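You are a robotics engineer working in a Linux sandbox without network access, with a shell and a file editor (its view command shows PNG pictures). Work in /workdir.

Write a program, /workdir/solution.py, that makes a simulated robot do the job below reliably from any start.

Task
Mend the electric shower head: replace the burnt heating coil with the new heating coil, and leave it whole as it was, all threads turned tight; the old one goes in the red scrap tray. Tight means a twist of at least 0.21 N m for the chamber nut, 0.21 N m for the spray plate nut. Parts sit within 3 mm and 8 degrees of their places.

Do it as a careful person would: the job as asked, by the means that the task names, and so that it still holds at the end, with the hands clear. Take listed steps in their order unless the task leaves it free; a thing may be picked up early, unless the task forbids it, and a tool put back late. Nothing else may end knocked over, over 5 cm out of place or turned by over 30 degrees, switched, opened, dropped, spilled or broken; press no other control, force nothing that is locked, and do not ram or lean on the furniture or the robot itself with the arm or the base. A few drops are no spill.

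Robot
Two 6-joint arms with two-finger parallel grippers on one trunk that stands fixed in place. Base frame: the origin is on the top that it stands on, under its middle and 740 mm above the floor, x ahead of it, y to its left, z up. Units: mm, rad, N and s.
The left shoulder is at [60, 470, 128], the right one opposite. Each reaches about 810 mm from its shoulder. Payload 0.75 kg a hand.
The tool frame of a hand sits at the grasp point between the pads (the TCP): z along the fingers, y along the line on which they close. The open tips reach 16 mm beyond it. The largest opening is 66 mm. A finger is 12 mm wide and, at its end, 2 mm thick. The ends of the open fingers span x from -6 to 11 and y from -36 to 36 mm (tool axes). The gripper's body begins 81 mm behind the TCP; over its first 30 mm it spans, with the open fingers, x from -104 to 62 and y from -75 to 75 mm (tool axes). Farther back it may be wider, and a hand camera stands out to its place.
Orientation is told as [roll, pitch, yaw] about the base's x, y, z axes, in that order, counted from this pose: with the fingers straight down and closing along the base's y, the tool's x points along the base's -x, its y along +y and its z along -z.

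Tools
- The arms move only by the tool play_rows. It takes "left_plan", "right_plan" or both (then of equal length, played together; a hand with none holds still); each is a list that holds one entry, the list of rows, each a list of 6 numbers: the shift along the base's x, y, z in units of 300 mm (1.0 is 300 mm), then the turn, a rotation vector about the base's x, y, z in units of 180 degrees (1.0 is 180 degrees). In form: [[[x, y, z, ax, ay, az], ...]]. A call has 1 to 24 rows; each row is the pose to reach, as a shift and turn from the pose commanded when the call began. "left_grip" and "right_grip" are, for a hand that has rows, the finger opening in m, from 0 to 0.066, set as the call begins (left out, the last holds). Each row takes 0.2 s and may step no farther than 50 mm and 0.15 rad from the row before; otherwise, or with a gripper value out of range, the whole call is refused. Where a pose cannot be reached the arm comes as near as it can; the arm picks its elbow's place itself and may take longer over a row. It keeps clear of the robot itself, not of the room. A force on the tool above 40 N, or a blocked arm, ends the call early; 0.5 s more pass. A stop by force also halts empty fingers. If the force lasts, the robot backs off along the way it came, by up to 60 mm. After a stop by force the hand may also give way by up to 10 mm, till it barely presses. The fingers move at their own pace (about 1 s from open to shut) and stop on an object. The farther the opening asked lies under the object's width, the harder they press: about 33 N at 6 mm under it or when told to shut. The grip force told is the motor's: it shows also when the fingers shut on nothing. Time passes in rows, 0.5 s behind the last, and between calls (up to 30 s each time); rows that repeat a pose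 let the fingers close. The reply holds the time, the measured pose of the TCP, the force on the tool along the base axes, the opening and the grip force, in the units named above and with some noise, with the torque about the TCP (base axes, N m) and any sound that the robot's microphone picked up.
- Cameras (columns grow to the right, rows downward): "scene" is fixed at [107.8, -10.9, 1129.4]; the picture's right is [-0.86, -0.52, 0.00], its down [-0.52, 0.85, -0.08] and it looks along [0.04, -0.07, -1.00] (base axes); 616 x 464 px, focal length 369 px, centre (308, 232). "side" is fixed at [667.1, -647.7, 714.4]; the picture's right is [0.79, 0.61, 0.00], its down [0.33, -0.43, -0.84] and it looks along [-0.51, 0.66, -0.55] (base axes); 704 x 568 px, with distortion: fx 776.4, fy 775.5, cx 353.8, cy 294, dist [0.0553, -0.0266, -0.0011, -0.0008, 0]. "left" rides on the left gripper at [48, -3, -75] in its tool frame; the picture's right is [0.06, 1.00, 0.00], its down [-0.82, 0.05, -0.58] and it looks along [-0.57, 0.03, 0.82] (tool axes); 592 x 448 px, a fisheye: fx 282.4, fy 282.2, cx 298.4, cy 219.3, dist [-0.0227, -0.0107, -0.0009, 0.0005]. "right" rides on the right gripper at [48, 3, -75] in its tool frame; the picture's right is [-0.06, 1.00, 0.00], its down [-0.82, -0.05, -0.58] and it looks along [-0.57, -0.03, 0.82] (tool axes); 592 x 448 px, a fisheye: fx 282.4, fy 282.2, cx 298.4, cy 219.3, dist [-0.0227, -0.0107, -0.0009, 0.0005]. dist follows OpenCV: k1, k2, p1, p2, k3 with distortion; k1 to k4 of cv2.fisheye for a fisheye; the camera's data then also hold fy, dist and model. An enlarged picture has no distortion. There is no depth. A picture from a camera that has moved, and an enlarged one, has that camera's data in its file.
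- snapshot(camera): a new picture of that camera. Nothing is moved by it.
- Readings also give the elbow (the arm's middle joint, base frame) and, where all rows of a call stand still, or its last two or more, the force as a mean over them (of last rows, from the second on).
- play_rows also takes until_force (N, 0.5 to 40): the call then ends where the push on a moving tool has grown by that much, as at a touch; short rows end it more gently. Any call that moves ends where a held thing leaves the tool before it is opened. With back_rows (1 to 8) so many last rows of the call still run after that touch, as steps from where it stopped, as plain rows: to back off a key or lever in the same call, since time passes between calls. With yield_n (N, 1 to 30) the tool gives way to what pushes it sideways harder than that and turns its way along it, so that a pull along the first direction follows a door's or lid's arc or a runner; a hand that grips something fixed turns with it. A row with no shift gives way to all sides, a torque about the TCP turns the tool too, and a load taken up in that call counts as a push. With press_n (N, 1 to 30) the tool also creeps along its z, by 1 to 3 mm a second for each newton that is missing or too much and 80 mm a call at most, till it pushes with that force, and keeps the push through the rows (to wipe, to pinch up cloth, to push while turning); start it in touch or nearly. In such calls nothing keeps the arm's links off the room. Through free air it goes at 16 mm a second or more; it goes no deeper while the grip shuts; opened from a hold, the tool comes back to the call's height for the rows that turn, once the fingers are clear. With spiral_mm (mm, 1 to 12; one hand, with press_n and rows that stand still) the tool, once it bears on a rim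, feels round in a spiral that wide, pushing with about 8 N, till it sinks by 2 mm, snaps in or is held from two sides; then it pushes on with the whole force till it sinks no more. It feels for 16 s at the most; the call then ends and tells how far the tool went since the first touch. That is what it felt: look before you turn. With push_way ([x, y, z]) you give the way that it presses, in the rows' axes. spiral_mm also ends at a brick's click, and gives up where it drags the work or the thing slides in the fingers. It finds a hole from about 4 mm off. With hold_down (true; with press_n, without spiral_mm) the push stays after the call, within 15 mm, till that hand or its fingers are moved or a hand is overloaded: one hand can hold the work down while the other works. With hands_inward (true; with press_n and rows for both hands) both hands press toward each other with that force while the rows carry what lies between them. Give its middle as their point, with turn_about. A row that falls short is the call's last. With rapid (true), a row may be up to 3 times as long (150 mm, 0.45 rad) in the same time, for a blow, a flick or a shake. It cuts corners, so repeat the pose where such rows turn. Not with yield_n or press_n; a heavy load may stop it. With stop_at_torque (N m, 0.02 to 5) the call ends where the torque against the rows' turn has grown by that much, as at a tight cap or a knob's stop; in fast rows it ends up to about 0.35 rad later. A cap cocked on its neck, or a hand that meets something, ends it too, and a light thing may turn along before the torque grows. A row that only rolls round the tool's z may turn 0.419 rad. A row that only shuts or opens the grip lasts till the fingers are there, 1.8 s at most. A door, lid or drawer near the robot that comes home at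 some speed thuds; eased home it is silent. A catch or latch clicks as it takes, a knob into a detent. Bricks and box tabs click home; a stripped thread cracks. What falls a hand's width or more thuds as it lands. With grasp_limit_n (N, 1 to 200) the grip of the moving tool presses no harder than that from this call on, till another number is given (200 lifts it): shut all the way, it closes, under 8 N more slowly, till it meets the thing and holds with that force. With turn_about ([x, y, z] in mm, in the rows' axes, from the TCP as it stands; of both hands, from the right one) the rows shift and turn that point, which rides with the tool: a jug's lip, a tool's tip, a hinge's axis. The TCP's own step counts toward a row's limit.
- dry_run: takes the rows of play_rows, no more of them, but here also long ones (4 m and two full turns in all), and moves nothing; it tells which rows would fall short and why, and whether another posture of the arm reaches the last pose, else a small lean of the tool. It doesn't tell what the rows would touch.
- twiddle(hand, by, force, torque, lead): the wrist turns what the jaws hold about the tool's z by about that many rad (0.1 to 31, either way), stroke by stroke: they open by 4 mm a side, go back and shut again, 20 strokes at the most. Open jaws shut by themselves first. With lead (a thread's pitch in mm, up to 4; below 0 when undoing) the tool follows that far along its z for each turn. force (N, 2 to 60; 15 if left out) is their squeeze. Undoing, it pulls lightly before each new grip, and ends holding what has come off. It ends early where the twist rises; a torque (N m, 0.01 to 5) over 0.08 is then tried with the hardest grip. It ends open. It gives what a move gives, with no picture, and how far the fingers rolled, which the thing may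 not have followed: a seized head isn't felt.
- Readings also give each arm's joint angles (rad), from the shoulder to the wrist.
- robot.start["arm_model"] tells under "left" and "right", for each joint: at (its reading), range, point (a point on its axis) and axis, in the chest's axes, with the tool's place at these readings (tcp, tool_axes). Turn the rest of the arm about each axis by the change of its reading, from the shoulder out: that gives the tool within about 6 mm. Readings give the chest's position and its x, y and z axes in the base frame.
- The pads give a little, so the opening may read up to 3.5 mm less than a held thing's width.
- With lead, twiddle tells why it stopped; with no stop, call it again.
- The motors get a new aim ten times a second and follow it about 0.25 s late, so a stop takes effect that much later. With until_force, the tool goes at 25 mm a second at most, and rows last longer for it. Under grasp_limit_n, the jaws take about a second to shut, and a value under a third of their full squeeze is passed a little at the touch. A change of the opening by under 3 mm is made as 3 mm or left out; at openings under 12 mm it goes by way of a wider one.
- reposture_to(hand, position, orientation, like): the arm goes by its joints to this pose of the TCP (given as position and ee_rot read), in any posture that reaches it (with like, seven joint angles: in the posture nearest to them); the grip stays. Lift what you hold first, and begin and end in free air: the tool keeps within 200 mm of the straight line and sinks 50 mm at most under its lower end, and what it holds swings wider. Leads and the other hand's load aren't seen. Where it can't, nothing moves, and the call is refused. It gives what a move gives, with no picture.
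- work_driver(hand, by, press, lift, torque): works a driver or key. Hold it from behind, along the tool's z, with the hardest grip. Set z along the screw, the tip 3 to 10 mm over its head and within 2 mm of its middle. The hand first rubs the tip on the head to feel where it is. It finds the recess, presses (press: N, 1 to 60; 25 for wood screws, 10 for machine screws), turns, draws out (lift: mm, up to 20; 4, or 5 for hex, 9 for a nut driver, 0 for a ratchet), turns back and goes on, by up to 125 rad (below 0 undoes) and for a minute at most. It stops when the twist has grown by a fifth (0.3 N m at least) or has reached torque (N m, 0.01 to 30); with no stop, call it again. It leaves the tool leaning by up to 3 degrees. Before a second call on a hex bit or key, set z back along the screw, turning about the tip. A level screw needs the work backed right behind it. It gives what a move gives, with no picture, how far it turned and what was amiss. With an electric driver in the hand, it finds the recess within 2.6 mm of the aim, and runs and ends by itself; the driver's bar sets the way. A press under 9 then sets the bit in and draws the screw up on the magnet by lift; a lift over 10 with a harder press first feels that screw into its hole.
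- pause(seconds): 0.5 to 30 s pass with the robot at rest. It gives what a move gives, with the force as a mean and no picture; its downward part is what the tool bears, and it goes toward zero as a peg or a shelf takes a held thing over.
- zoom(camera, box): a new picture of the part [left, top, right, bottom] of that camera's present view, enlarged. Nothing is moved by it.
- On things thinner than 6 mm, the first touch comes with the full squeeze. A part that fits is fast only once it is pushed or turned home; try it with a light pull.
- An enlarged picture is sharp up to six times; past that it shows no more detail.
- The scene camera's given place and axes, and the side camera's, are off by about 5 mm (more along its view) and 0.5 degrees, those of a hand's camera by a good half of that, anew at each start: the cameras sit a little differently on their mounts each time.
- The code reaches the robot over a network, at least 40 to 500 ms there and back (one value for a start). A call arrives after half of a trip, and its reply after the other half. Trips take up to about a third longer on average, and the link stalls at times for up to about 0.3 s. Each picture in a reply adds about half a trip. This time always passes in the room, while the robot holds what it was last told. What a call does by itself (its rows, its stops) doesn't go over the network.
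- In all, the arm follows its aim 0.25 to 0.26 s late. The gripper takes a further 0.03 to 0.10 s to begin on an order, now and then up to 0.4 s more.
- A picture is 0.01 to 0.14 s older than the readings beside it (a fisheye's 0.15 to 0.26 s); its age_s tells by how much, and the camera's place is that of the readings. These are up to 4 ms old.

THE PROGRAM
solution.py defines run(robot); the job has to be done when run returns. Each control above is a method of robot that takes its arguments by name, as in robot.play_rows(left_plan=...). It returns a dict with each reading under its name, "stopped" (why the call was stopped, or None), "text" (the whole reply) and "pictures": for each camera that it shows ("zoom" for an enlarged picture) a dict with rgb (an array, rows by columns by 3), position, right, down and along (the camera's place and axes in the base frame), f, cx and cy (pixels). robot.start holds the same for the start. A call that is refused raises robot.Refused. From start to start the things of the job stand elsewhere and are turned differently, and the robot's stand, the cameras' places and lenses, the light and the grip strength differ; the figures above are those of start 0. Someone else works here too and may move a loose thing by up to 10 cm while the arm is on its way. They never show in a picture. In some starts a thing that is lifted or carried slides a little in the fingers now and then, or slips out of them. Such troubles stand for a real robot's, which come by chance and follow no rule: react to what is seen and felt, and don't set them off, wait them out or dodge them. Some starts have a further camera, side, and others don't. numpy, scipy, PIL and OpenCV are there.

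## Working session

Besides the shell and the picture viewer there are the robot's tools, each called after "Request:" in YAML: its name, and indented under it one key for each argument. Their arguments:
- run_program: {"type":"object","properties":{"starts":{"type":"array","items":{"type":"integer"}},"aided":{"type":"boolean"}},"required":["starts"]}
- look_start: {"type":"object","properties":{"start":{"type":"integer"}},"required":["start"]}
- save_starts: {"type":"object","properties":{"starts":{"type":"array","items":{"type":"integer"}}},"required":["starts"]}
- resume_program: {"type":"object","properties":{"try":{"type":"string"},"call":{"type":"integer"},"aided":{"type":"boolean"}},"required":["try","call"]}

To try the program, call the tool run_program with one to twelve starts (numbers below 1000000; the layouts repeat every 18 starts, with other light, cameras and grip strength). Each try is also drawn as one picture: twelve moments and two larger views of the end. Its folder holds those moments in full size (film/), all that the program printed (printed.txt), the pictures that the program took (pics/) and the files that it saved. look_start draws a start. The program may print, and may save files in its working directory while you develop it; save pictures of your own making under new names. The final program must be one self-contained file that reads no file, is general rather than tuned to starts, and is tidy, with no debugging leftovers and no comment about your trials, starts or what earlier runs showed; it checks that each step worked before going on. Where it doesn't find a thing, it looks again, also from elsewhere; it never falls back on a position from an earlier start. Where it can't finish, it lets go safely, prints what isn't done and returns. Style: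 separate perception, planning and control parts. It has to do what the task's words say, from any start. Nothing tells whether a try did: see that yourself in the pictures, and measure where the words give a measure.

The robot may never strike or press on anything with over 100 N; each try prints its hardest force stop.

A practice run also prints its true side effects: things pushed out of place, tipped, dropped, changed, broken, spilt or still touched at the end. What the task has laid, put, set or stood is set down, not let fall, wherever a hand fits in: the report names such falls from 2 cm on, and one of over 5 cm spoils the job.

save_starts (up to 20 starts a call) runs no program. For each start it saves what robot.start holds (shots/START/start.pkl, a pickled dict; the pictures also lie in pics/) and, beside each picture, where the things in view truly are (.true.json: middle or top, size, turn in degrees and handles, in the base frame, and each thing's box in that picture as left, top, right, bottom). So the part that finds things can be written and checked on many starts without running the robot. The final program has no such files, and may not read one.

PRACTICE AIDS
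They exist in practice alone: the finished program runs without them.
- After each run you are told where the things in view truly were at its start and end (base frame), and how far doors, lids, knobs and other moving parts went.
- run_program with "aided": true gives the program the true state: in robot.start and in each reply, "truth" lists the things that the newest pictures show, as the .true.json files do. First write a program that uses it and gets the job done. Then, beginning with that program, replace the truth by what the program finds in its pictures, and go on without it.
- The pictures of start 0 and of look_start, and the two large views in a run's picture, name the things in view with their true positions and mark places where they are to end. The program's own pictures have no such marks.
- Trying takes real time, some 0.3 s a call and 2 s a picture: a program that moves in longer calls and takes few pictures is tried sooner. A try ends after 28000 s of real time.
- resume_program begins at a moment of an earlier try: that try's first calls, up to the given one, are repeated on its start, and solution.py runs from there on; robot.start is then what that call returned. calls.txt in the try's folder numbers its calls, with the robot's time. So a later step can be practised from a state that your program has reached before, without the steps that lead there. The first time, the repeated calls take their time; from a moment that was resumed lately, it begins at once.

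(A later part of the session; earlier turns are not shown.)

```bash
cd /workdir; cat src/15_parts.py src/20_perception.py src/40_planning.py
```

```text
# =============================================================================
# The shower head. A part's pose is that of the middle of its top face, with z up.
# =============================================================================

@dataclass(frozen=True)
class Holes:
    """Rings of holes in a face that lies some way under a part's top."""
    rings: tuple
    counts: tuple
    width: float
    under_top: float

    @property
    def points(self):
        return np.vstack([circle(radius, -self.under_top, count) for radius, count in zip(self.rings, self.counts)])


@dataclass(frozen=True)
class Part:
    name: str
    radius: float  # at its widest
    height: float
    top: float  # height of its top in the whole head
    width: float = 0.0  # between the fingers
    hold: float = 0.0  # the TCP's height over its top
    squeeze: float = 20.0
    mouth: float = 0.0  # how far under its top the stud enters
    edges: tuple = ()  # radius and height of each circle that is seen from above
    colour: str = ""
    holes: Holes = None
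    thread: float = 0.0  # how far a nut travels on its thread, at 1 mm a turn


BODY = Part("body", 60, 52, 52, edges=((60.1, 0),))
OLD_COIL = Part("burnt coil", 19, 40, 65, 32, 7, 20, 40, ((16.9, -0.8),), "brown")
NEW_COIL = Part("new coil", 19, 40, 65, 32, 7, 20, 40, ((16.9, -0.8), (5.5, -1)), "orange")
CHAMBER = Part("chamber", 25, 50, 72, 48, 2, 20, 7, ((24.4, -1.4), (5.5, -1)), "blue")
CHAMBER_NUT = Part("chamber nut", 16, 11.5, 83.5, 30, 7, 25, 11.5, ((15.65, -0.8), (5.3, -0.7)), "brass", thread=5.3)
BOWL = Part("spreader bowl", 55, 55, 101, 27, 6.5, 25, 15, holes=Holes((34.0,), (12,), 9, 13))
PLATE = Part("spray plate", 55, 26, 116, 38, 7.5, 25, 15, holes=Holes((27.05, 35.33, 43.65), (20, 28, 36), 2.2, 11))
PLATE_NUT = Part("spray plate nut", 15, 14, 130, 28, 5, 25, 14, ((14.65, -0.8), (3.4, -0.7)), "black", thread=6)
COVERS = (PLATE_NUT, PLATE, BOWL, CHAMBER_NUT, CHAMBER)  # in the order that they come off

COIL_FLANGES = np.vstack([circle(radius, z, 32) for radius, z in ((16.7, -0.3), (16.7, -4), (19, -36), (19, -39.7))])
STUD_TIP, STUD_STEP, STUD_WIDTH = 128.0, 83.0, 6.0
STUD_END = np.vstack([circle(2.1, -0.5, 24), circle(3, -2.2, 24), circle(3, -8, 24)])
PIPE_HEIGHT, PIPE_RADIUS, PIPE_END = 30.0, 13.0, 106.0
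TRAY_HEIGHT, TRAY_FLOOR = 25.0, 4.0


# =============================================================================
# Perception
# =============================================================================

# Hue range (degrees), least saturation, and range of brightness
COLOURS = {"red": (-20, 9, 0.45, 40, 255), "orange": (10, 64, 0.25, 70, 255), "brass": (20, 65, 0.3, 25, 255),
           "blue": (180, 240, 0.2, 30, 255), "brown": (-15, 45, 0.12, 8, 235), "black": (0, 360, 0.0, 0, 125)}
FIT_UNITS = np.array([1, 1, 1, 0.01, 0.01, 0.01])


def without_warm_cast(rgb):
    """A picture (0 to 1) whose greys are made neutral, if the light has tinged them orange."""
    greys = rgb[(rgb.min(-1) > 0.7 * rgb.max(-1)) & (rgb.max(-1) < 0.95) & (rgb.max(-1) > 0.2)]
    cast = np.median(greys[:, :1] / greys, 0) if len(greys) else np.ones(3)
    return np.minimum(rgb * np.maximum(cast, 1), 1).astype(np.float32)


def colour_mask(view, colour):
    first, last, saturation, dark, bright = COLOURS[colour]
    hsv = cv2.cvtColor(without_warm_cast(cv2.GaussianBlur(view.rgb, (3, 3), 0) / 255), cv2.COLOR_RGB2HSV)
    return (((hsv[..., 0] - first) % 360 <= last - first) & (hsv[..., 1] >= saturation)
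            & (hsv[..., 2] * 255 >= dark) & (hsv[..., 2] * 255 <= bright + 0.5)).astype(np.float32)


def log_image(view, blur):
    """The picture with equal steps for equal contrasts, blurred by so many pixels."""
    return np.log(cv2.GaussianBlur(view.rgb.astype(np.float32), (0, 0), max(blur, 0.5)) + 15)


def square(half, step):
    """A level table of points round the origin."""
    steps = np.arange(-int(half / step), int(half / step) + 1) * step
    return np.stack([*np.meshgrid(steps, steps), np.zeros((len(steps),) * 2)], -1)


def mean_over(image, patch):
    """The mean of an image over a patch that is laid on each of its cells."""
    return cv2.filter2D(image, -1, (patch / patch.sum()).astype(np.float32), borderType=cv2.BORDER_CONSTANT)


def circle_votes(view, points, step, radius):
    """For each of a table of points, how much of a circle about it runs along edges: up to 1."""
    flat = view.sample(log_image(view, 0.6 * step * view.scale_at(points.mean((0, 1)))), points)
    dy, dx = np.gradient(flat, axis=(0, 1))
    edge = ((dx + 1j * dy) ** 2).sum(-1) / ((dx ** 2 + dy ** 2).sum(-1) + 0.004)
    around = square(radius + 2 * step, step)
    ring = np.maximum(1.2 - np.abs(radii(around) - radius) / step, 0)
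    kernel = ring / ring.sum() * np.exp(-2j * np.arctan2(around[..., 1], around[..., 0]))
    return signal.fftconvolve(edge, kernel, "same").real


# --- parts with holes

def find_dark_dots(view, width):
    """Centres of dark dots, about so many pixels wide, on a light ground."""
    grey = cv2.cvtColor(view.rgb, cv2.COLOR_RGB2GRAY)
    size = int(max(7, 2 * width)) | 1
    ground = cv2.morphologyEx(grey, cv2.MORPH_CLOSE, np.ones((size, size), np.uint8))
    depth = 1 - grey / np.maximum(ground, 1.0)
    least = 0.14 if width < 5 else 0.45
    count, labels, stats, _ = cv2.connectedComponentsWithStats(((depth > least) & (ground > 45)).astype(np.uint8))
    kept = [i for i in range(1, count) if max(stats[i, 2:4]) < size and stats[i, 4] > 0.15 * width ** 2]
    if not kept:
        return np.empty((0, 2))
    weights = np.clip(depth - least + 0.1, 0, 0.5 if width < 5 else 0.2)
    return np.array(ndimage.center_of_mass(weights, ndimage.grey_dilation(labels, 3), kept))[:, ::-1]


def match_holes(view, holes, guess, reach):
    """A pattern of holes near a guessed pose: its part's pose, and the holes matched (points, pixels); or None."""
    model, rings, level = holes.points, np.array(holes.rings), -holes.under_top
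    enough = max(5, len(model) // 3)
    dots = find_dark_dots(view, holes.width * view.scale_at(guess.apply([0, 0, level])))
    dots = dots[radii(view.on_plane(view.rays(dots), guess, level)) < reach + 1.2 * rings[-1]]
    if len(dots) < enough:
        return None
    rays = view.rays(dots)

    def flat(pose):
        return view.on_plane(rays, pose, level)

    def ring_error(points, scale=1.0):
        return radii(points) / scale - rings[np.abs(radii(points)[..., None] / scale - rings).argmin(-1)]

    centres = square(reach, 1.5).reshape(-1, 3)
    crowd = cKDTree(flat(guess)).query_ball_point(centres, 1.15 * rings[-1], return_length=True)
    centres = centres[crowd >= min(crowd.max(), 1.5 * enough)]
    offsets = flat(guess)[None] - centres[:, None]
    score, scale = max((((1 / (1 + ring_error(offsets, scale) ** 2)).sum(1), scale)
                        for scale in np.arange(0.88, 1.13, 0.03)), key=lambda vote: vote[0].max())
    centre = guess.apply(centres[score.argmax()] + level * UP)
    pose = Pose(view.pose.p + (centre - view.pose.p) / scale - level * guess.axis, guess.R)
    for softness in (1.0, 0.3):
        pose = pose.varied(least_squares(lambda x: np.r_[ring_error(flat(pose.varied(x))), 3 * x[3:]], np.zeros(6),
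                                         loss="cauchy", f_scale=softness, x_scale=FIT_UNITS, max_nfev=25).x)
    tree, points = cKDTree(model), flat(pose)
    spin = min(np.radians(np.arange(-45, 45, 0.5)),
               key=lambda angle: np.minimum(tree.query(points @ turn(UP * angle))[0], 3).sum())
    pose = Pose(pose.p, pose.R @ turn(UP * spin))
    for tolerance in (1.2 + 0.15 * holes.width, 0.7):
        miss, index = tree.query(flat(pose))
        good = miss < tolerance
        if good.sum() < enough:
            return None
        points, pixels = model[index[good]], dots[good]
        pose = pose.varied(least_squares(lambda x: (view.project(pose.varied(x).apply(points)) - pixels).ravel(),
                                         np.zeros(6), loss="soft_l1", f_scale=0.3, x_scale=FIT_UNITS, max_nfev=25).x)
    return pose, points, pixels


# --- parts with round edges

def edge_points(view, image, pose, radius, z, window):
    """The rays to the strongest edges within a window on each side of a circle."""
    outward = circle(1, 0, int(np.clip(5 * radius, 24, 120)))
    offsets = np.linspace(-window, window, 25)
    points = pose.apply(outward[:, None] * (radius + offsets)[:, None] + UP * z)
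    slope = np.linalg.norm(np.gradient(view.sample(image, points), offsets, axis=1), axis=2)
    peaks = (slope[:, 1:-1] >= slope[:, 2:]) & (slope[:, 1:-1] > slope[:, :-2])
    strength = peaks * slope[:, 1:-1]
    best = (strength * np.exp(-(offsets[1:-1] / window) ** 2)).argmax(1)
    rows = np.arange(len(best))
    found = (strength[rows, best] > 0.1) & view.shows(view.project(points[:, 12]), 4)
    return view.rays(view.project(points[rows, best + 1][found])), len(best)


def fit_edges(view, edges, guess, spread):
    """Lay circles on a picture's edges; gives the pose and the share of the first circle that was found."""
    image, change = log_image(view, 0.2 * view.scale_at(guess.p)), np.zeros(5)
    for window in (2.0, 1.2, 0.7):
        found = [edge_points(view, image, guess.varied(change), radius, z, window) for radius, z in edges]

        def misses(x):
            return [radii(view.on_plane(rays, guess.varied(x), z)) - radius
                    for (rays, _), (radius, z) in zip(found, edges)]

        def cost(x):
            miss = np.concatenate(misses(x)) / (0.25 * window)
            return np.r_[np.sign(miss) * np.sqrt(np.log1p(miss ** 2)), x / spread]

        change = least_squares(cost, change, x_scale=FIT_UNITS[:5], max_nfev=15).x
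    return guess.varied(change), float((np.abs(misses(change)[0]) < 0.3 + 0.004 * edges[0][0]).sum() / found[0][1])


def match_edges(view, part, guess, reach, rise, tilt):
    """A part's round top near a guessed pose, or None."""
    radius = part.edges[0][0]
    step = max(0.035 * radius, 0.7 / view.scale_at(guess.p))
    grid, face = square(reach + radius + 4 * step, step), radii(square(radius, step))
    paint = colour_mask(view, part.colour) if part.colour else np.ones(view.size[::-1], np.float32)
    candidates = []
    for lift in np.linspace(-rise, rise, 2 * int(rise / 4) + 1) * (rise >= 4):
        points = guess.apply(grid + UP * lift)
        likeness = mean_over(view.sample(paint, points), (face > 0.5 * radius) & (face < 0.9 * radius))
        if len(part.edges) > 1:  # glare may hide the colour, but not the bore
            likeness = np.maximum(likeness, 2.5 * circle_votes(view, points, step, part.edges[1][0]) - 1.3)
        votes = circle_votes(view, points, step, radius) * likeness * (radii(grid) <= reach)
        candidates.append((votes.max(), Pose(points.reshape(-1, 3)[votes.argmax()], guess.R)))
    votes, pose = max(candidates, key=lambda candidate: candidate[0])
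    least_votes, least_share = (0.15, 0.45) if part is BODY else (0.23, 0.66)
    if votes < least_votes:
        return None
    pose, share = fit_edges(view, part.edges, pose, np.array([3, 3, 3, tilt, tilt]))
    return pose if share > least_share else None


def find_part(view, part, guess, reach, rise=0.0, tilt=0.005):
    """A part's pose, sought so far beside and above or below a guess, and about so much tilted from it; or None."""
    if not view.shows(view.project(guess.p), -reach * view.scale_at(guess.p)):
        return None
    if part.holes is None:
        pose = match_edges(view, part, guess, reach, rise, tilt)
    else:
        pose = (match_holes(view, part.holes, guess, reach) or [None])[0]
    depth_doubt = max(8, 0.03 * norm(guess.p - view.pose.p))
    if pose is None or abs(np.dot(pose.p - guess.p, guess.axis)) > rise + depth_doubt:
        return None
    return pose if angle_between(pose.axis, guess.axis) < 0.3 else None


def find_tip(view, guess):
    """The tip of the upright stud within a few mm of a guess at its height, or None."""
    step, grid, level = 0.1, square(11, 0.1), Pose(guess)
    near = square(5, step)
    outline = view.on_plane(view.rays(view.project(STUD_END + guess)), level)[:, :2]
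    inside = np.zeros(near.shape[:2], np.uint8)
    cv2.fillConvexPoly(inside, cv2.convexHull(np.round(outline / step + len(near) // 2).astype(np.int32)), 1)
    outside = ndimage.distance_transform_edt(inside == 0) * step
    brass = view.sample(colour_mask(view, "brass"), grid + guess)
    score = (mean_over(brass, inside * (radii(near) < 4))
             - mean_over(brass, (outside > 0) & (outside < 1.2) & (radii(near) < 4))) * (radii(grid) < 5)
    return guess + grid.reshape(-1, 3)[score.argmax()] if score.max() > 0.7 else None


# --- wide views

def peaks(score, points, apart, least):
    """The points at a score's local maxima, best first."""
    rows, columns = np.nonzero((score == ndimage.maximum_filter(score, apart)) & (score > least))
    order = np.argsort(-score[rows, columns])
    return list(points[rows[order], columns[order]])


def find_heads(view, middle, half):
    """Places where a white disc bears a black nut, likeliest first."""
    step = 3.0
    grid, around = square(half, step) + middle, radii(square(50, step))
    light = log_image(view, 0.5).min(-1)
    face = view.sample(light, grid + UP * (PLATE.top - PLATE.holes.under_top))
    nut = view.sample(light, grid + UP * PLATE_NUT.top)
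    band = (around > 30) & (around < 47)
    white = mean_over(face, band)
    mottle = np.sqrt(np.maximum(mean_over(face ** 2, band) - white ** 2, 0))
    contrast = np.minimum(white - mean_over(nut, (around > 3) & (around < 12)), 1.0) - 2 * mottle
    rim = circle_votes(view, grid + UP * (PLATE.top - PLATE.holes.under_top), step, 53)
    return [at_height(p, 0) for p in peaks(np.minimum(contrast, 2 * rim), grid, 15, 0.2)[:3]]


def find_pipe(views, stud):
    """The bearing of the pipe from the stud, or None."""
    bearings = np.radians(np.arange(360.0))
    along = np.stack([np.cos(bearings), np.sin(bearings), 0 * bearings], -1)[:, None]
    across, lengths = np.cross(UP, along), np.linspace(72, PIPE_END - 4, 12)[:, None]
    score = 0
    for view in views:
        light = log_image(view, 0.5).min(-1)

        def strip(offset):
            return view.sample(light, at_height(stud, PIPE_HEIGHT) + lengths * along + offset * across)

        middle = np.min([strip(offset) for offset in (-7, 0, 7)], 0)
        flanks = [strip(side * (PIPE_RADIUS + 5)) for side in (-1, 1)]
        score = score + np.clip(middle - np.max(flanks, 0), 0, 0.4).mean(1) * (np.min(flanks, (0, 2)) > 3.5)
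    score = ndimage.gaussian_filter1d(score, 2.0, mode="wrap") / len(views)
    return wrap(bearings[score.argmax()]) if score.max() > 0.08 else None


def find_patches(view, colour, z, middle, half, step=2.0):
    """Patches of a colour as they would lie at height z: their smallest rectangles, and the area in that colour."""
    grid = square(half, step) + at_height(middle, z)
    mask = (view.sample(colour_mask(view, colour), grid) > 0.5).astype(np.uint8)
< truncated lines 294-300 >
...adians(angle), len(points) * step ** 2))
    return patches


def find_tray(view, middle, half):
    """The tray's middle, with x along its longer side; or None."""
    for centre, sides, angle, area in find_patches(view, "red", TRAY_HEIGHT, middle, half):
        if 85 < sides.min() < 125 and 110 < sides.max() < 160 and area > 0.6 * sides.prod():
            return Pose(at_height(centre, 0), turn(UP * (angle + np.pi / 2 * sides.argmax())))
    return None


def find_places(view, part, middle, half):
    """Middles of the patches that have a part's colour and size, nearest first."""
    places = [centre for centre, sides, _, area in find_patches(view, part.colour, part.height / 2, middle, half)
              if 1.3 * part.radius < sides.min() and sides.max() < 2.4 * part.radius + part.height
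              and area > 0.3 * sides.prod()]
    return sorted(places, key=lambda place: radii(place - middle))


def coil_pixels(view, middle):
    """The orange pixels round a place, without those of the floor, which may show beside the table; or None if
    they are as dull as the burnt coil."""
    scale, centre = view.scale_at(middle), view.project(middle)
    size = int(3 * scale) | 1
    mask = cv2.morphologyEx(colour_mask(view, "orange").astype(np.uint8), cv2.MORPH_OPEN, np.ones((3, 3)))
    far = cv2.circle(mask.copy(), centre.astype(int).tolist(), int(44 * scale), 0, -1)
    for outline in cv2.findContours(cv2.dilate(far, np.ones((size, size))), cv2.RETR_EXTERNAL,
                                    cv2.CHAIN_APPROX_SIMPLE)[0]:
        if not view.shows(outline[:, 0]).all():
            cv2.fillConvexPoly(mask, cv2.convexHull(outline), 0)
    count, labels, stats, centres = cv2.connectedComponentsWithStats(cv2.dilate(mask, np.ones((size, size))))
    near = np.linalg.norm(centres - centre, axis=1) < 32 * scale
    blob = (near & (stats[:, 4] > 8 * size ** 2))[labels] & (mask > 0)
    return np.argwhere(blob)[:, ::-1] if blob.any() and np.percentile(np.ptp(view.rgb[blob], axis=1), 75) > 85 else None


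def fit_coil(views, middle):
    """The new coil's pose, standing or not, from its outline in views from two sides; or None."""
    directions = circle(1, 0, 24)[:, :2].T
    blobs = [coil_pixels(view, middle) for view in views]
    if any(blob is None for blob in blobs):
        return None
    outlines = [(pixels @ directions).max(0) for pixels in blobs]

    def misfit(x, start):
        points = start.varied(x).apply(COIL_FLANGES + UP * NEW_COIL.height / 2)
        return np.concatenate([((view.project(points) @ directions).max(0) - outline) / view.scale_at(middle)
                               for view, outline in zip(views, outlines)])

    def best_from(starts):
        fits = [(least_squares(misfit, np.zeros(6), args=(start,), loss="soft_l1", f_scale=0.5, x_scale=FIT_UNITS,
                               max_nfev=30), start) for start in starts]
        fit, start = min(fits, key=lambda pair: pair[0].cost)
        return start.varied(fit.x), np.abs(fit.fun).mean()

    pose, _ = best_from(Pose(middle, turn_onto(UP, axis)) for axis in (UP, *circle(1, 0, 4), -UP + [0.1, 0, 0]))
    pose, miss = best_from((pose, Pose(pose.p, pose.R @ turn([np.pi, 0, 0]))))
    return Pose(pose.p + pose.axis * NEW_COIL.height / 2, turn_onto(UP, pose.axis)) if miss < 0.65 else None


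def bare_table(view, points, step):
    """Which of a table of points are seen to lie on the wide, plain grey table top."""
    image = log_image(view, 0.8)
    flat = view.sample(image, points)
    grey = flat.mean(-1)
    lines = np.abs(cv2.Laplacian(image.mean(-1), -1, ksize=3))
    plain = ((np.hypot(*np.gradient(grey, step)) < 0.02) & (view.sample(cv2.dilate(lines, None), points) < 0.15)
             & (np.ptp(flat, axis=-1) < 0.3) & (grey > 4.0) & view.shows(view.project(points)))
    labels, count = ndimage.label(ndimage.binary_opening(plain, iterations=2))
    areas = np.bincount(labels.ravel()) * step ** 2
    areas[0] = 0
    shades = np.array(ndimage.median(grey, labels, np.arange(count + 1)))
    return ((areas > 20000) & (np.abs(shades - shades[areas.argmax()]) < 0.2))[labels]


# =============================================================================
# Planning: where things go, and how the hands stand to them
# =============================================================================

BENCH_MIDDLE, BENCH_HALF = np.array([150.0, 0.0, 0.0]), 420.0
POLE_RADIUS = 22.0  # the robot's camera pole, at the origin
HAND_BALLS, HAND_BALL_RADIUS = np.array([[0, -50, -96], [0, 50, -96], [-82, 0, -115], [48, 0, -75]]), 32.0
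HAND_UNDERSIDE = np.array([*product((-30, 30), range(-75, 76, 25), [-81]), *product((-112, -85), (-25, 0, 25), [-96]),
                           (60, -14, -63), (60, 14, -63), (0, -60, -45), (0, 60, -45), (0, -38, 16), (0, 38, 16)])
HEAD_DRUMS = ((0, 60, 105), (0, 19, 130), (73, 16, 43), (93, 16, 43))  # how far along the pipe, radius and top
SIGHT_HEIGHT, TRAVEL_HEIGHT = 168.0, 190.0
LEANS = (0, 0.15, -0.15, 0.3, -0.3, 0.5, -0.5, 0.7, -0.7)  # of a grip, about the line on which it closes

# Back from the stud, height, roll, pitch and sideways lean of each look that calibrates an arm
SURVEY_STANCES = ((20, 190, 0, 0, 0), (0, 170, 2.2, 0, 0), (0, 170, -2.2, 0, 0), (0, 175, 0, 0.3, 0),
                  (20, 175, 0, -0.2, 0), (0, 175, 0, 0, 0.3), (0, 175, 0, 0, -0.2))


class Bench:
    """A map of where the table top is bare."""

    STEP = 4.0

    def __init__(self):
        self.points = square(BENCH_HALF, self.STEP) + BENCH_MIDDLE
        self.bare = np.zeros(self.points.shape[:2], bool)

    def take_in(self, view):
        seen_steeply = radii(self.points - view.pose.p) < 0.65 * view.pose.p[2]
        self.bare |= bare_table(view, self.points, self.STEP) & seen_steeply

    def _at(self, layer, points):
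        cells = np.moveaxis((points - self.points[0, 0])[..., 1::-1], -1, 0) / self.STEP
        return ndimage.map_coordinates(layer.astype(float), cells, order=0)

    def _widest_gap(self, point, distance):
        """The widest sector round a point, in degrees, that has no bare table within a distance."""
        spokes = np.array([circle(radius, 0, 72) for radius in range(30, distance + 1, 10)]) + point
        bare = np.nonzero(self._at(self.bare, spokes).sum(0) >= 2)[0] * 5
        return np.diff(bare, append=bare[0] + 360).max() if len(bare) else 360

    def surrounds(self, point):
        """Whether bare table lies on all sides of a point, as it doesn't for the floor or the leaflet's pictures."""
        return self._widest_gap(point, 160) < 140

    def bears(self, point):
        """Whether a point is on the table, be it at its very edge."""
        return self.surrounds(point) or self._widest_gap(point, 60) < 215

    def _depth_in(self, layer):
        return ndimage.distance_transform_edt(np.pad(layer, 1))[1:-1, 1:-1] * self.STEP

    def free_spot(self, arm, radius, near, head, obstacles, span):
        """A bare spot in easy reach, clear of the head and the obstacles (point, radius). It lies well inside the
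        table's edges if it can, and where the hand, which spans so far sideways, keeps off all that may be tall."""
        room = self._depth_in(self.bare)
        low_ground = self._depth_in(ndimage.binary_fill_holes(self.bare) & (radii(self.points - head) > BODY.radius))
        offsets = self.points - at_height(arm.shoulder, 0)
        reach = radii(offsets)
        outward = offsets / np.maximum(reach, 1)[..., None]
        free = (room > radius + 12) & (reach > 190) & (reach < 430) & (radii(self.points) > 180)
        for point, size in ((head, 95), *obstacles):
            free &= radii(self.points - point) > max(radius, 40) + max(size, 40) + 12
        cost = radii(self.points - near) + 2 * np.maximum(60 - low_ground, 0)
        sideways = np.arange(80, span + 1, 55)
        for ahead, aside in ((110, 0), *((0, aside) for aside in (*sideways, *-sideways))):
            under_hand = self.points + ahead * outward + aside * np.cross(UP, outward)
            for layer, weight in ((room, 1), (low_ground, 2)):
                cost += weight * np.maximum(30 - self._at(layer, under_hand), 0)
        require(free.any(), "there is no free spot on the table")
        return self.points[free][cost[free].argmin()]


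def pole_gap(tool):
    return radii(tool.apply(HAND_BALLS)).min() - POLE_RADIUS - HAND_BALL_RADIUS


def head_gap(tool, head):
    points = (head.inverse() * tool).apply(HAND_UNDERSIDE)
    return min(np.maximum(radii(points - [along, 0, 0]) - radius, points[:, 2] - top).min()
               for along, radius, top in HEAD_DRUMS)


def passing_height(part):
    """The TCP's height at which a held part passes over the stud."""
    return STUD_TIP + part.height + part.hold + 14


def viewpoint(arm, point, z):
    """The hand upright at a height, as near over a point as the pole and the arm's length let it."""
    point = heading(bearing(point)) * max(radii(point), 150)
    reach = np.clip(radii(point - arm.shoulder), 150, np.sqrt(588 ** 2 - (max(z, TRAVEL_HEIGHT) + 72) ** 2))
    return arm.over(arm.shoulder + reach * heading(arm.facing(point)), z)


def survey_stance(arm, stud, back, z, pitch, lean):
    outward = heading(arm.facing(stud))
    place = viewpoint(arm, stud - back * outward, max(z, 220)).p
    away_from_pole = -np.sign(arm.shoulder[1])
    return Pose(at_height(place, z), turn(outward * lean * away_from_pole) @ arm.over(place, z, pitch=pitch).R)


def work_site(home, holder):
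    """Where the head (stud and pipe) is to stand: between the arms, with its pipe toward the one that holds it."""
    stud = np.array([np.clip(home.p[0], 160, 195), -10 * np.sign(holder.shoulder[1]), 0])
    return upright(stud, 0, holder.facing(stud) + np.pi)


def holder_lane(site):
    """The ground (point, radius) that the holding hand needs, from the head to its wrist."""
    return [(site.p, 95), *((site.apply([along, across, 0]), 45) for along in (115, 165) for across in (-35, 35))]


def pipe_grip(arm, head):
    return arm.over(head.apply([96, 0, 0]), PIPE_HEIGHT + 6, pitch=np.radians(60))


def stud_grip(arm, head):
    return arm.over(head.p - 6 * heading(arm.facing(head.p)), STUD_TIP - 11, pitch=np.radians(82))


def plan_swing(shoulder, start, goal):
    """Poses from start to goal that swing about the shoulder at the shorter reach of the two."""
    inner = min((start, goal), key=lambda pose: radii(pose.p - shoulder))
    first, last, own = (bearing(pose.p - shoulder) for pose in (start, goal, inner))
    if abs(last - first) < 0.15:
        return [goal]
    swings = [Pose(shoulder, turn(UP * (facing - own))) * Pose(-shoulder)
              for facing in np.linspace(first, last, 2 + int(abs(last - first) / 0.25))]
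    arc = [swing * inner for swing in swings]
    return arc if inner is goal else [*arc[1:], goal]


def plan_arc(shoulder, start, goal):
    """A swing from start to goal, for which the arm is drawn in if it would graze the pole."""

    def drawn_in(pose):
        excess = max(radii(pose.p - shoulder) - (radii(shoulder) - 165), 0)
        return pose.shifted(-excess * heading(bearing(pose.p - shoulder)))

    way = plan_swing(shoulder, start, goal)
    if min(map(pole_gap, poses_along([start, *way]))) > min(15, pole_gap(start) - 3, pole_gap(goal) - 3):
        return way
    return [drawn_in(start), *plan_swing(shoulder, drawn_in(start), drawn_in(goal)), goal]


def plan_carry(arm, start, goal, z):
    """Tool poses that take the head by its middle round the pole, and turn it on the way."""
    twist, sweep = wrap(goal.yaw - start.yaw), wrap(bearing(goal.p) - bearing(start.p))
    even_roll = (arm.facing(goal.p) - arm.facing(start.p) - twist) / 2

    def way(roll):
        return [Pose(at_height(heading(bearing(start.p) + share * sweep)
                               * ((1 - share) * radii(start.p) + share * radii(goal.p)), z),
                     turn(UP * twist * share) @ arm.over(start.p, z, roll).R) for share in np.linspace(0, 1, 7)]

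    return max((way(even_roll + extra) for extra in (0, 0.4, -0.4, 0.8, -0.8)),
               key=lambda poses: min(25, *map(pole_gap, poses)))


def way_to(grip, distance=32):
    """The last stretch to a tool pose, along the fingers."""
    return grip.shifted(-distance * grip.axis), grip


def righted(axes, grasp):
    """The tool axes nearest to these in which a held part is upright."""
    return turn_onto(axes @ grasp.axis, UP) @ axes


def plan_grips(arm, part, place, leans=(0,)):
    """Tool poses that hold a part by its top, the handiest first."""
    for lean, roll in product(leans, (0, 0.8, -0.8, 1.6, -1.6)):
        axes = turn_onto(UP, place.axis) @ arm.over(place.p, 0, roll).R @ turn([0, lean, 0])
        yield Pose(place.p - part.hold * axes[:, 2], axes)


def plan_ways_beside(arm, part, place, head):
    """Ways to a grip on a part on the table that keep off the head; first those that also keep well off the pole."""
    ways = [(Pose(arm.pose.p, grip.R), *way_to(grip)) for grip in plan_grips(arm, part, place, LEANS)]
    ways = [way for way in ways if all(head_gap(pose, head) > 3 for pose in poses_along(way))]
    return sorted(ways, key=lambda way: min(map(pole_gap, poses_along(way))) < 18)


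def plan_coil_turns(arm, coil, spot, head):
    """Grips on the new coil, each with the tool's axes that leave it upright at a spot, or a stage nearer to that.
    A lying coil is first laid across the arm; from there the hand can tip it up by leaning over sideways."""
    if coil.tilt < 0.8:
        for *_, grip in plan_ways_beside(arm, NEW_COIL, coil, head):
            yield grip, righted(arm.over(spot, 0).R, grip.inverse() * coil)
        return
    middle = coil.apply([0, 0, -0.42 * NEW_COIL.height]) + 3 * UP
    outward = heading(arm.facing(middle))
    lengthwise = unit(at_height(coil.axis, 0)) if coil.tilt < 2.7 else np.cross(UP, outward)
    hinge = np.cross(lengthwise, UP)
    if abs(hinge @ outward) > 0.93 and (radii(middle - spot) < 40 or coil.tilt >= 2.7):
        across = tool_axes(bearing(-lengthwise))
        yield Pose(middle, turn(-0.78 * hinge) @ across), turn(0.64 * hinge) @ across
    roll = wrap(bearing(lengthwise) - bearing(outward), np.pi)
    for askew, lean in product((0, 0.2, 0.45), (0, 0.3, -0.3, 0.55, -0.55)):  # the fingers straighten it as they shut
        leaning = Pose(np.zeros(3), turn([0, lean, 0]))
        yield (arm.over(middle, middle[2], roll - np.clip(roll, -askew, askew)) * leaning,
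               (arm.over(spot, 0, np.copysign(np.pi / 2, roll)) * leaning).R)


def plan_coil_moves(arm, coil, spot, head):
    """Pairs of tool poses at which to take the new coil and to set it down, the handiest first."""
    for grip, axes in plan_coil_turns(arm, coil, spot, head):
        lowest = (Pose(np.zeros(3), axes) * grip.inverse() * coil).apply(COIL_FLANGES)[:, 2].min()
        yield grip, Pose(at_height(spot, -lowest), axes)
```

```bash
cd /workdir; sed -n 42,125p src/70_repair.py; cat src/50_arm.py
```

```text
                print("Not done:", "; ".join(task for task, _ in steps[index:]))
                return
        print("The shower head is mended.")

    def attempt(self, task, step):
        try:
            step()
            return True
        except Trouble as trouble:
            print(f"While trying to {task}: {trouble}")
            self.clear_hands()
            if isinstance(trouble, Missing):
                self.attempt(f"fetch the {trouble.part.name}", partial(self.fetch, trouble.part))
        return False

    def clear_hands(self):
        for arm in sorted(self.arms, key=lambda arm: arm.pitch):
            with suppress(Trouble):
                self.unload(arm)
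            with suppress(Trouble):
                arm.let_go()
                arm.retire(0)

    # --- carrying parts

    def hand_for(self, part):
        """The worker, with the head held for it; or the holder, set free, if a part has got to its side."""
        if part in self.seen.places and self.seen.nearest_arm(self.seen.places[part].p) is self.holder:
            self.clear_hands()
            return self.holder
        self.hold_pipe()
        return self.worker

    def pick_up(self, arm, part, place):
        """Grip a part by its top, on the stud or on the table."""
        level = upright(place.p, place.p[2])
        if part in self.seen.places:
            ways = plan_ways_beside(arm, part, level, self.seen.head)
        else:
            ways = map(way_to, plan_grips(arm, part, level))
        way = next((way for way in ways if arm.can_reach(*way)), None)
        require(way, f"the {arm.side} hand can't get at the {part.name}")
        arm.take(part, place, way)

    def fetch(self, part):
        """Find a part that has strayed, and park it anew."""
        arm = self.seen.search_table(part)
        self.pick_up(arm, part, self.seen.places[part])
        self.draw_off(arm)
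        self.set_down(arm, self.spot_for(arm, part))
        arm.retire(0)

    def unload(self, arm):
        """Set down whatever a hand still carries, or note where it was lost."""
        part = arm.load
        if part and arm.holds(part.width):
            with suppress(Trouble):
                self.set_down(arm, self.spot_for(arm, part))
        if arm.load:
            self.seen.note_lost(part, arm.pose.p)
            if arm.holds(part.width):
                arm.lower(part.height + part.hold)

    def spot_for(self, arm, part, near=None, tipping=False):
        """Where to park a part, out of the holder's way; or where the hand has the room to tip it up."""
        near = (self.site.p + arm.shoulder) / 2 if near is None else near
        obstacles = self.seen.obstacles(part) + ([] if tipping else holder_lane(self.site))
        wants = (arm, part.radius, near, self.seen.head.p, obstacles, 190 if tipping else 80)
        if not tipping:
            with suppress(Trouble):
                return self.seen.bench.free_spot(*wants)
        for _ in self.seen.hand_views(arm):
            pass
        return self.seen.bench.free_spot(*wants)

    def set_down(self, arm, spot):
        part, axes = arm.load, arm.over(spot, 0).R
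        if 0.12 < np.pi - arm.grasp.tilt < 0.8:  # the grip leans
            axes = righted(axes, arm.grasp)
        goal = Pose(spot + (part.height - 1.5) * UP - part.hold * axes[:, 2], axes)
        arm.travel(goal.shifted(18 * UP), passing_height(part))
        arm.check_load()
        arm.move(goal, pace=4, rest=True, touching=True)
        self.seen.places[part] = upright(spot, spot[2] + part.height)


# =============================================================================
# Control: one arm
# =============================================================================

OPEN, FULL_SQUEEZE, OUT_OF_REACH = 66.0, 200.0, "out of reach"
LATTICE = np.mgrid[-1:1:13j, -1:1:13j, -1:1:13j].reshape(3, -1).T


class Arm:
    """Moves a hand to true poses, allowing for the calibration and for the joints' friction."""

    # Reading less aim of each joint after it has moved forward, and backward; refined as the arm works.
    SLACK = np.array([[-2, 4, 4, -2, -6, -2], [2, 21, 18, 2, 1, 2]]) / 1000
    SLACK_DRIFT = np.array([18, 25, 20, 10, 12, 12]) / 1000
    STIFFNESS = np.array([43, 175, 175, 10, 37, 9]) * 1e3  # N mm / rad
    REST = 4  # rows that the joints need to creep to their place

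    def __init__(self, robot, side):
        start = robot.start
        self.robot, self.side = robot, side
        self.kinematics = Kinematics(start["arm_model"][side], np.array(start["chest position"]))
        self.shoulder = self.kinematics.points[1]
        self.lens = View(start["pictures"][side])
        self.calibration = Calibration(self.kinematics, self.kinematics.home.inverse() * self.lens.pose)
        self.slack, self.heard = self.SLACK.copy(), ""
        self.load = self.grasp = None  # the part in the hand, and its pose in the tool's frame
        self.other = None
        self._read(start)
        self.aim, self.aim_exact = self.q - self.slack.mean(0), False

    def _ask(self, control, **arguments):
        try:
            return getattr(self.robot, control)(**arguments)
        except self.robot.Refused as refusal:
            raise Trouble(f"the robot refuses: {refusal}") from refusal

    def _read(self, reply):
        roll, pitch, yaw = reply[self.side + "_ee_rot"]
        told = Pose(reply[self.side + "_position"],
                    turn([0, 0, yaw]) @ turn([0, pitch, 0]) @ turn([roll, 0, 0]) @ FINGERS_DOWN)
        self.q = self._joints_at(told, self.kinematics.angles(reply[self.side + "_joint angles"]))
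        self.width = reply[self.side + "_width"]
        self.twist = float(np.dot(reply[self.side + "_ft_torque"], told.axis))
        self.stopped = reply.get("stopped") or (OUT_OF_REACH if OUT_OF_REACH in reply.get("text", "") else "")
        self.heard += str(reply.get("heard", ""))

    def _joints_at(self, told, seed):
        q = self.kinematics.inverse(told, seed)
        return q if q is not None and np.abs(q - seed).max() < 0.08 else seed

    # --- poses

    @property
    def pose(self):
        return self.calibration.tool(self.q)

    @property
    def pitch(self):
        return angle_between(self.pose.axis, -UP)

    def facing(self, point):
        """The yaw at which the hand faces away from its shoulder."""
        return bearing(point - self.shoulder)

    def over(self, point, z, roll=0.0, pitch=0.0):
        """The hand over a point, facing away from its shoulder, then rolled anticlockwise from above."""
        return Pose(at_height(point, z), tool_axes(self.facing(point), pitch, -roll))

    def plumb(self, point):
        """The hand at a point, fingers straight down, and rolled as it is now."""
        return Pose(point, turn_onto(self.pose.axis, -UP) @ self.pose.R)

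    def posture(self, goal, wrist):
        """Joint readings for a pose, with the wrist bent down (1) or up (-1)."""
        q = self.calibration.joints(goal, np.array([self.facing(goal.p), -0.2, 2.0, 0, 0.9 * wrist, 0]))
        require(self.kinematics.allows(q) and abs(q[3]) < 1.5, f"the {self.side} hand can't reach {goal.p.round()}")
        return q

    # --- pictures

    def look(self, box=None):
        """A picture of the hand's camera, or of a part of it enlarged, with the camera's true pose."""
        if box is None:
            view = View(self._ask("snapshot", camera=self.side)["pictures"][self.side])
        else:
            view = View(self._ask("zoom", camera=self.side, box=box)["pictures"]["zoom"])
        self.q = self._joints_at(view.pose * self.calibration.told_mount.inverse(), self.q)
        view.pose = self.pose * self.calibration.mount
        return view

    def look_at(self, centre, radius):
        """An enlarged picture of a ball."""
        self.lens.pose = self.pose * self.calibration.mount
        return self.look(self.lens.box_round(centre, radius))

    def sight(self, part, guess, reach, rise=0.0, tilt=0.005):
        return find_part(self.look_at(guess.p, part.radius + reach + 8), part, guess, reach, rise, tilt)

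    def sight_load(self):
        """Note how the held part sits in the fingers; tells whether it was seen."""
        held = self.sight(self.load, self.pose * self.grasp, 7, 4, 0.01)
        if held:
            self.grasp = self.pose.inverse() * held
        return bool(held)

    # --- rows

    def _in_rows(self, aims):
        """The aims, with more between them where a step is too long for one row."""
        rows = []
        for before, after in zip([self.aim, *aims], aims):
            here, there = self.kinematics.forward(before), self.kinematics.forward(after)
            longest_turn = 0.41 if np.array_equal(before[:5], after[:5]) else 0.14
            count = max(norm(there.p - here.p) / 45, norm(turn_vector(there.R @ here.R.T)) / longest_turn, 1)
            rows += list(np.linspace(before, after, int(np.ceil(count)) + 1)[1:])
        return rows

    def _as_plan(self, aims):
        origin = self.kinematics.forward(self.aim)
        rows = [np.r_[(pose.p - origin.p) / 300, turn_vector(pose.R @ origin.R.T) / np.pi].tolist()
                for pose in map(self.kinematics.forward, aims)]
        return {self.side + "_plan": [rows]}

    def can_reach(self, *way):
        """Whether the hand can go through these poses, and a little round the last, without meeting the robot."""
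        aims = [self.q]
        for pose in (*way, *map(way[-1].shifted, circle(7, -3, 6))):
            aims.append(self.calibration.joints(pose, aims[-1]))
            if not self.kinematics.allows(aims[-1]):
                return False
        return "fall short" not in self._ask("dry_run", **self._as_plan(aims[1:]))["text"]

    def play(self, aims, grip=None, **options):
        """Play joint aims as rows; tells whether all of them ran."""
        aims = self._in_rows(aims)
        if grip is not None:
            options[self.side + "_grip"] = float(np.clip(grip, 0, OPEN)) / 1000
        for first in range(0, len(aims), 24):
            batch = aims[first:first + 24]
            self._read(self._ask("play_rows", **self._as_plan(batch), **options))
            if self.stopped:
                self.aim = self.q - self.slack.mean(0) if "torque" in self.stopped else self.q
                self.aim_exact = False
                return False
            self.aim = batch[-1]
        return True

    def restate_aim(self):
        """Give the aim as a pose of its own: rows count from the last command, which a stop leaves unknown."""
        pose = self.kinematics.forward(self.aim)
        R = pose.R @ FINGERS_DOWN
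        angles = np.array([np.arctan2(R[2, 1], R[2, 2]), -np.arcsin(R[2, 0]), np.arctan2(R[1, 0], R[0, 0])])
        self.aim_exact = True
        with suppress(Trouble):
            self._read(self._ask("reposture_to", hand=self.side, position=pose.p.tolist(), orientation=angles.tolist(),
                                 like=np.insert(self.aim * self.kinematics.signs, 2, 0).tolist()))

    def _learn_slack(self, ways, origin):
        """Take in how far the joints trail after they were driven forward (1), backward (-1) or not (0).
        What is known of the other way holds only near the same posture."""
        trail, (low, high) = self.q - self.aim, self.slack
        near = np.abs(self.q - origin)[:3].max() < 0.12
        least, most = np.outer((0.6, 2.2) if near else (1, 1), self.SLACK[1] - self.SLACK[0])
        low = np.where(ways > 0, trail, np.clip(low, trail - most, trail - least * (ways < 0)))
        high = np.where(ways < 0, trail, np.clip(high, trail + least * (ways > 0), trail + most))
        self.slack = np.clip([low, high], self.SLACK - self.SLACK_DRIFT, self.SLACK + self.SLACK_DRIFT)

    # --- moves

    def _follow(self, path, grip=None, rest=False, touching=False):
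        """Run along joint readings, each joint's aim leading it by its slack."""
        first_aim, trail, aims = self.aim, path[0] - self.aim, []
        for before, after in zip(path, path[1:]):
            trail = np.clip(trail - 6 * (after - before), *self.slack)
            aims.append(after - trail)
        done = self.play(aims + aims[-1:] * (self.REST * rest), grip)
        if not done and not touching:
            complaint = f"the {self.side} hand was stopped: {self.stopped}"
            if self.stopped == OUT_OF_REACH:  # from the edge of its reach, the only sure way is back
                self.play([first_aim])
            raise Trouble(complaint)
        if rest and not touching:
            ways = (trail <= self.slack[0]) * 1 - (trail >= self.slack[1])
            self._learn_slack(np.where(np.abs(path[-1] - path[max(-4, -len(path))]) > 0.006, ways, 0), path[0])

    def move(self, *poses, pace=25.0, **options):
        """Go along straight lines through the poses, pace mm a row."""
        origin, path = self.pose, [self.q]
        for goal in poses:
            swing = norm(turn_vector(goal.R @ origin.R.T))
            count = int(np.ceil(max(norm(goal.p - origin.p) / pace, swing / min(0.11, pace / 80), 1)))
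            for k in range(1, count + 1):
                q = self.calibration.joints(origin.towards(goal, k / count), path[-1])
                require(self.kinematics.allows(q, -0.04) and np.abs(q - path[-1]).max() < 0.6,
                        f"the {self.side} hand can't reach {goal.p.round()}")
                path.append(q)
            origin = goal
        self._follow(path, **options)

    def swing(self, q):
        """Go by the joints to these readings."""
        here, there = self.pose, self.calibration.tool(q)
        step = 1 / max(norm(there.p - here.p) / 28, norm(turn_vector(there.R @ here.R.T)) / 0.1,
                       np.abs(q - self.q)[:5].max() / 0.11, 1)
        straight_wrist = self.q[4] / (self.q[4] - q[4]) if self.q[4] * q[4] < 0 else 0  # no row may end there
        shares = [0, *np.arange((straight_wrist + step / 2) % step, 1, step), 1]
        self._follow([self.q + share * (q - self.q) for share in shares])

    def roll(self, to, step=0.4, wait=0, hold=0, **options):
        """Turn the last joint alone to an aim, with so many still rows before and after."""
        count = max(1, int(np.ceil(abs(to - self.aim[5]) / step)))
        angles = [*[self.aim[5]] * wait, *np.linspace(self.aim[5], to, count + 1)[1:], *[to] * hold]
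        return self.play([np.r_[self.aim[:5], angle] for angle in angles], **options)

    def nudge(self, goal, point=np.zeros(3), height_weight=0.5, touching=False):
        """A small, exact step of a point of the tool. The aim is only shifted: the arm takes turns inexactly."""
        pose, jacobian = self.kinematics.jacobian(self.q + self.calibration.errors[:6])
        levers = jacobian[:3] + np.cross(jacobian[3:].T, pose.R @ point).T
        per_shift = np.linalg.inv(jacobian)[:, :3]
        miss = goal.apply(point) - self.pose.apply(point)
        lean = turn_vector(turn_onto(pose.axis, goal.axis))
        across_tool = np.eye(3) - np.outer(pose.axis, pose.axis)
        shift = miss
        for spread in (9.0, 3.0, 1.0, 0.3):
            shifts = shift + spread * LATTICE
            aims = self.aim + shifts @ per_shift.T
            steps = np.clip(self.q, aims + self.slack[0], aims + self.slack[1]) - self.q
            cost = ((((steps @ levers.T - miss) * [1, 1, height_weight]) ** 2).sum(1)
                    + (((steps @ jacobian[3:].T @ across_tool - lean) * 20) ** 2).sum(1) + 1e-3 * (shifts ** 2).sum(1))
            shift = shifts[cost.argmin()]
        aim = self._joints_at(self.kinematics.forward(self.aim).shifted(shift), self.aim + per_shift @ shift)
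        before = self.q
        require(self.play([aim] * (1 + self.REST)), f"the {self.side} hand was stopped: {self.stopped}")
        if not touching:
            self._learn_slack(np.where(np.abs(self.q - before) > 0.002, np.sign(self.q - before), 0), before)

    def settle(self, goal, across=0.8, height=1.3, tries=5, point=np.zeros(3)):
        """Correct the pose until a point of the tool is where the goal has it, or nearly."""
        for _ in range(tries):
            miss = goal.apply(point) - self.pose.apply(point)
            if norm(miss) > 8 or angle_between(self.pose.axis, goal.axis) > 0.025:
                self.move(goal, pace=8, rest=True)
            elif radii(miss) > across or abs(miss[2]) > height:
                self.nudge(goal, point, across / height)
            else:
                break

    def reach(self, *way, **tolerances):
        """Go the last short way to a pose, exactly."""
        self.move(*way, pace=8, rest=True)
        self.settle(way[-1], **tolerances)
        require(norm(way[-1].p - self.pose.p) < 5, f"something is in the {self.side} hand's way")

    def rise(self, z, pace=12):
        if self.pose.p[2] < z - 4:
            self.move(Pose(at_height(self.pose.p, z), self.pose.R), pace=pace)

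    def travel(self, goal, top=TRAVEL_HEIGHT):
        """Go up to a height, across, and down to the goal. An empty hand opens on the way."""
        turned = norm(turn_vector(goal.R @ self.pose.R.T)) > 0.1
        if norm(goal.p - self.pose.p) < 4 and not turned and self.aim_exact:
            return
        if radii(goal.p - self.pose.p) < 25 and not turned:
            top = goal.p[2]
        self.rise(top)
        if not self.aim_exact:
            self.restate_aim()
        if abs(self.aim[5]) > 1.7:
            self.roll(0)
        above = Pose(at_height(goal.p, max(top, goal.p[2])), goal.R)
        descends = above.p[2] > goal.p[2] + 1
        self.move(*plan_arc(self.shoulder, self.pose, above), pace=30, rest=not descends,
                  grip=None if self.load else OPEN)
        if descends:
            self.move(goal, pace=12, rest=True)

    def _folded(self, facing):
        return self.over(self.shoulder + 240 * heading(facing), 320)

    def retire(self, facing):
        """Draw the arm back and up, out of the way, to face one way."""
        if self.q[4] < 0.15:
            present = self.facing(self.pose.p)
            self.swing(self.posture(self.over(self.pose.p - 20 * heading(present), self.pose.p[2] + 72,
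                                              pitch=self.pitch), -1))
            self.swing(self.posture(self._folded(present), 1))
        self.travel(self._folded(facing))

    def make_room(self):
        """Have the other arm let go and draw back."""
        self.other.let_go()
        self.other.retire(0)

    def reach_from_side(self, goal):
        """Go to a pose with the fingers raised well forward, which takes the wrist over to its other side."""
        facing = self.facing(goal.p)
        self.retire(facing)
        self.swing(self.posture(goal.shifted(72 * UP - 20 * heading(facing)), -1))
        self.move(goal.shifted(28 * UP), pace=12, rest=True)
        self.reach(goal, across=1.5, height=2, tries=3)

    def bear_down(self, force, start=None):
        """Press straight down (pull up, if negative) with about this force, from these readings."""
        q = self.q if start is None else start
        aim = q - self.slack.mean(0) - self.kinematics.jacobian(q)[1][2] * force / self.STIFFNESS
        aim[[0, 3, 5]] = self.aim[[0, 3, 5]]
        count = 2 + int(norm(self.kinematics.forward(aim).p - self.kinematics.forward(self.aim).p) / 10)
        return self.play([*np.linspace(self.aim, aim, count + 1)[1:], aim])

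    def lower(self, z):
        """Go straight down to a height, or until something is in the way."""
        start = self.pose
        for height in np.linspace(start.p[2], z, 2 + int(max(start.p[2] - z, 0) / 8))[1:]:
            self.move(Pose(at_height(start.p, height), start.R), pace=4, touching=True)
            if self.stopped or self.pose.p[2] > height + 8:
                break

    # --- fingers

    def grip(self, opening, **options):
        """Set the fingers' opening with the hand at rest."""
        self.play([self.aim], opening, **options)
        for _ in range(4):
            before = self.width
            if abs(before - opening) < 1.5:
                break
            self.play([self.aim] * 2)
            if abs(self.width - before) < 0.3:
                break

    def holds(self, width):
        return abs(self.width - width) < min(5.5, width / 2)

    def clasp(self, width, squeeze=FULL_SQUEEZE):
        self.grip(0, grasp_limit_n=float(squeeze))
        require(self.holds(width), f"the {self.side} hand has missed its grip")

    def take(self, part, place, way):
        """Go a way of tool poses, and grip a part that has this pose."""
        self.reach(*way)
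        self.clasp(part.width, part.squeeze)
        self.load, self.grasp = part, self.pose.inverse() * place

    def check_load(self):
        require(self.holds(self.load.width), f"the {self.load.name} has slipped out")

    def let_go(self):
        self.load = None
        if self.width < OPEN - 2:
            self.grip(OPEN)
```

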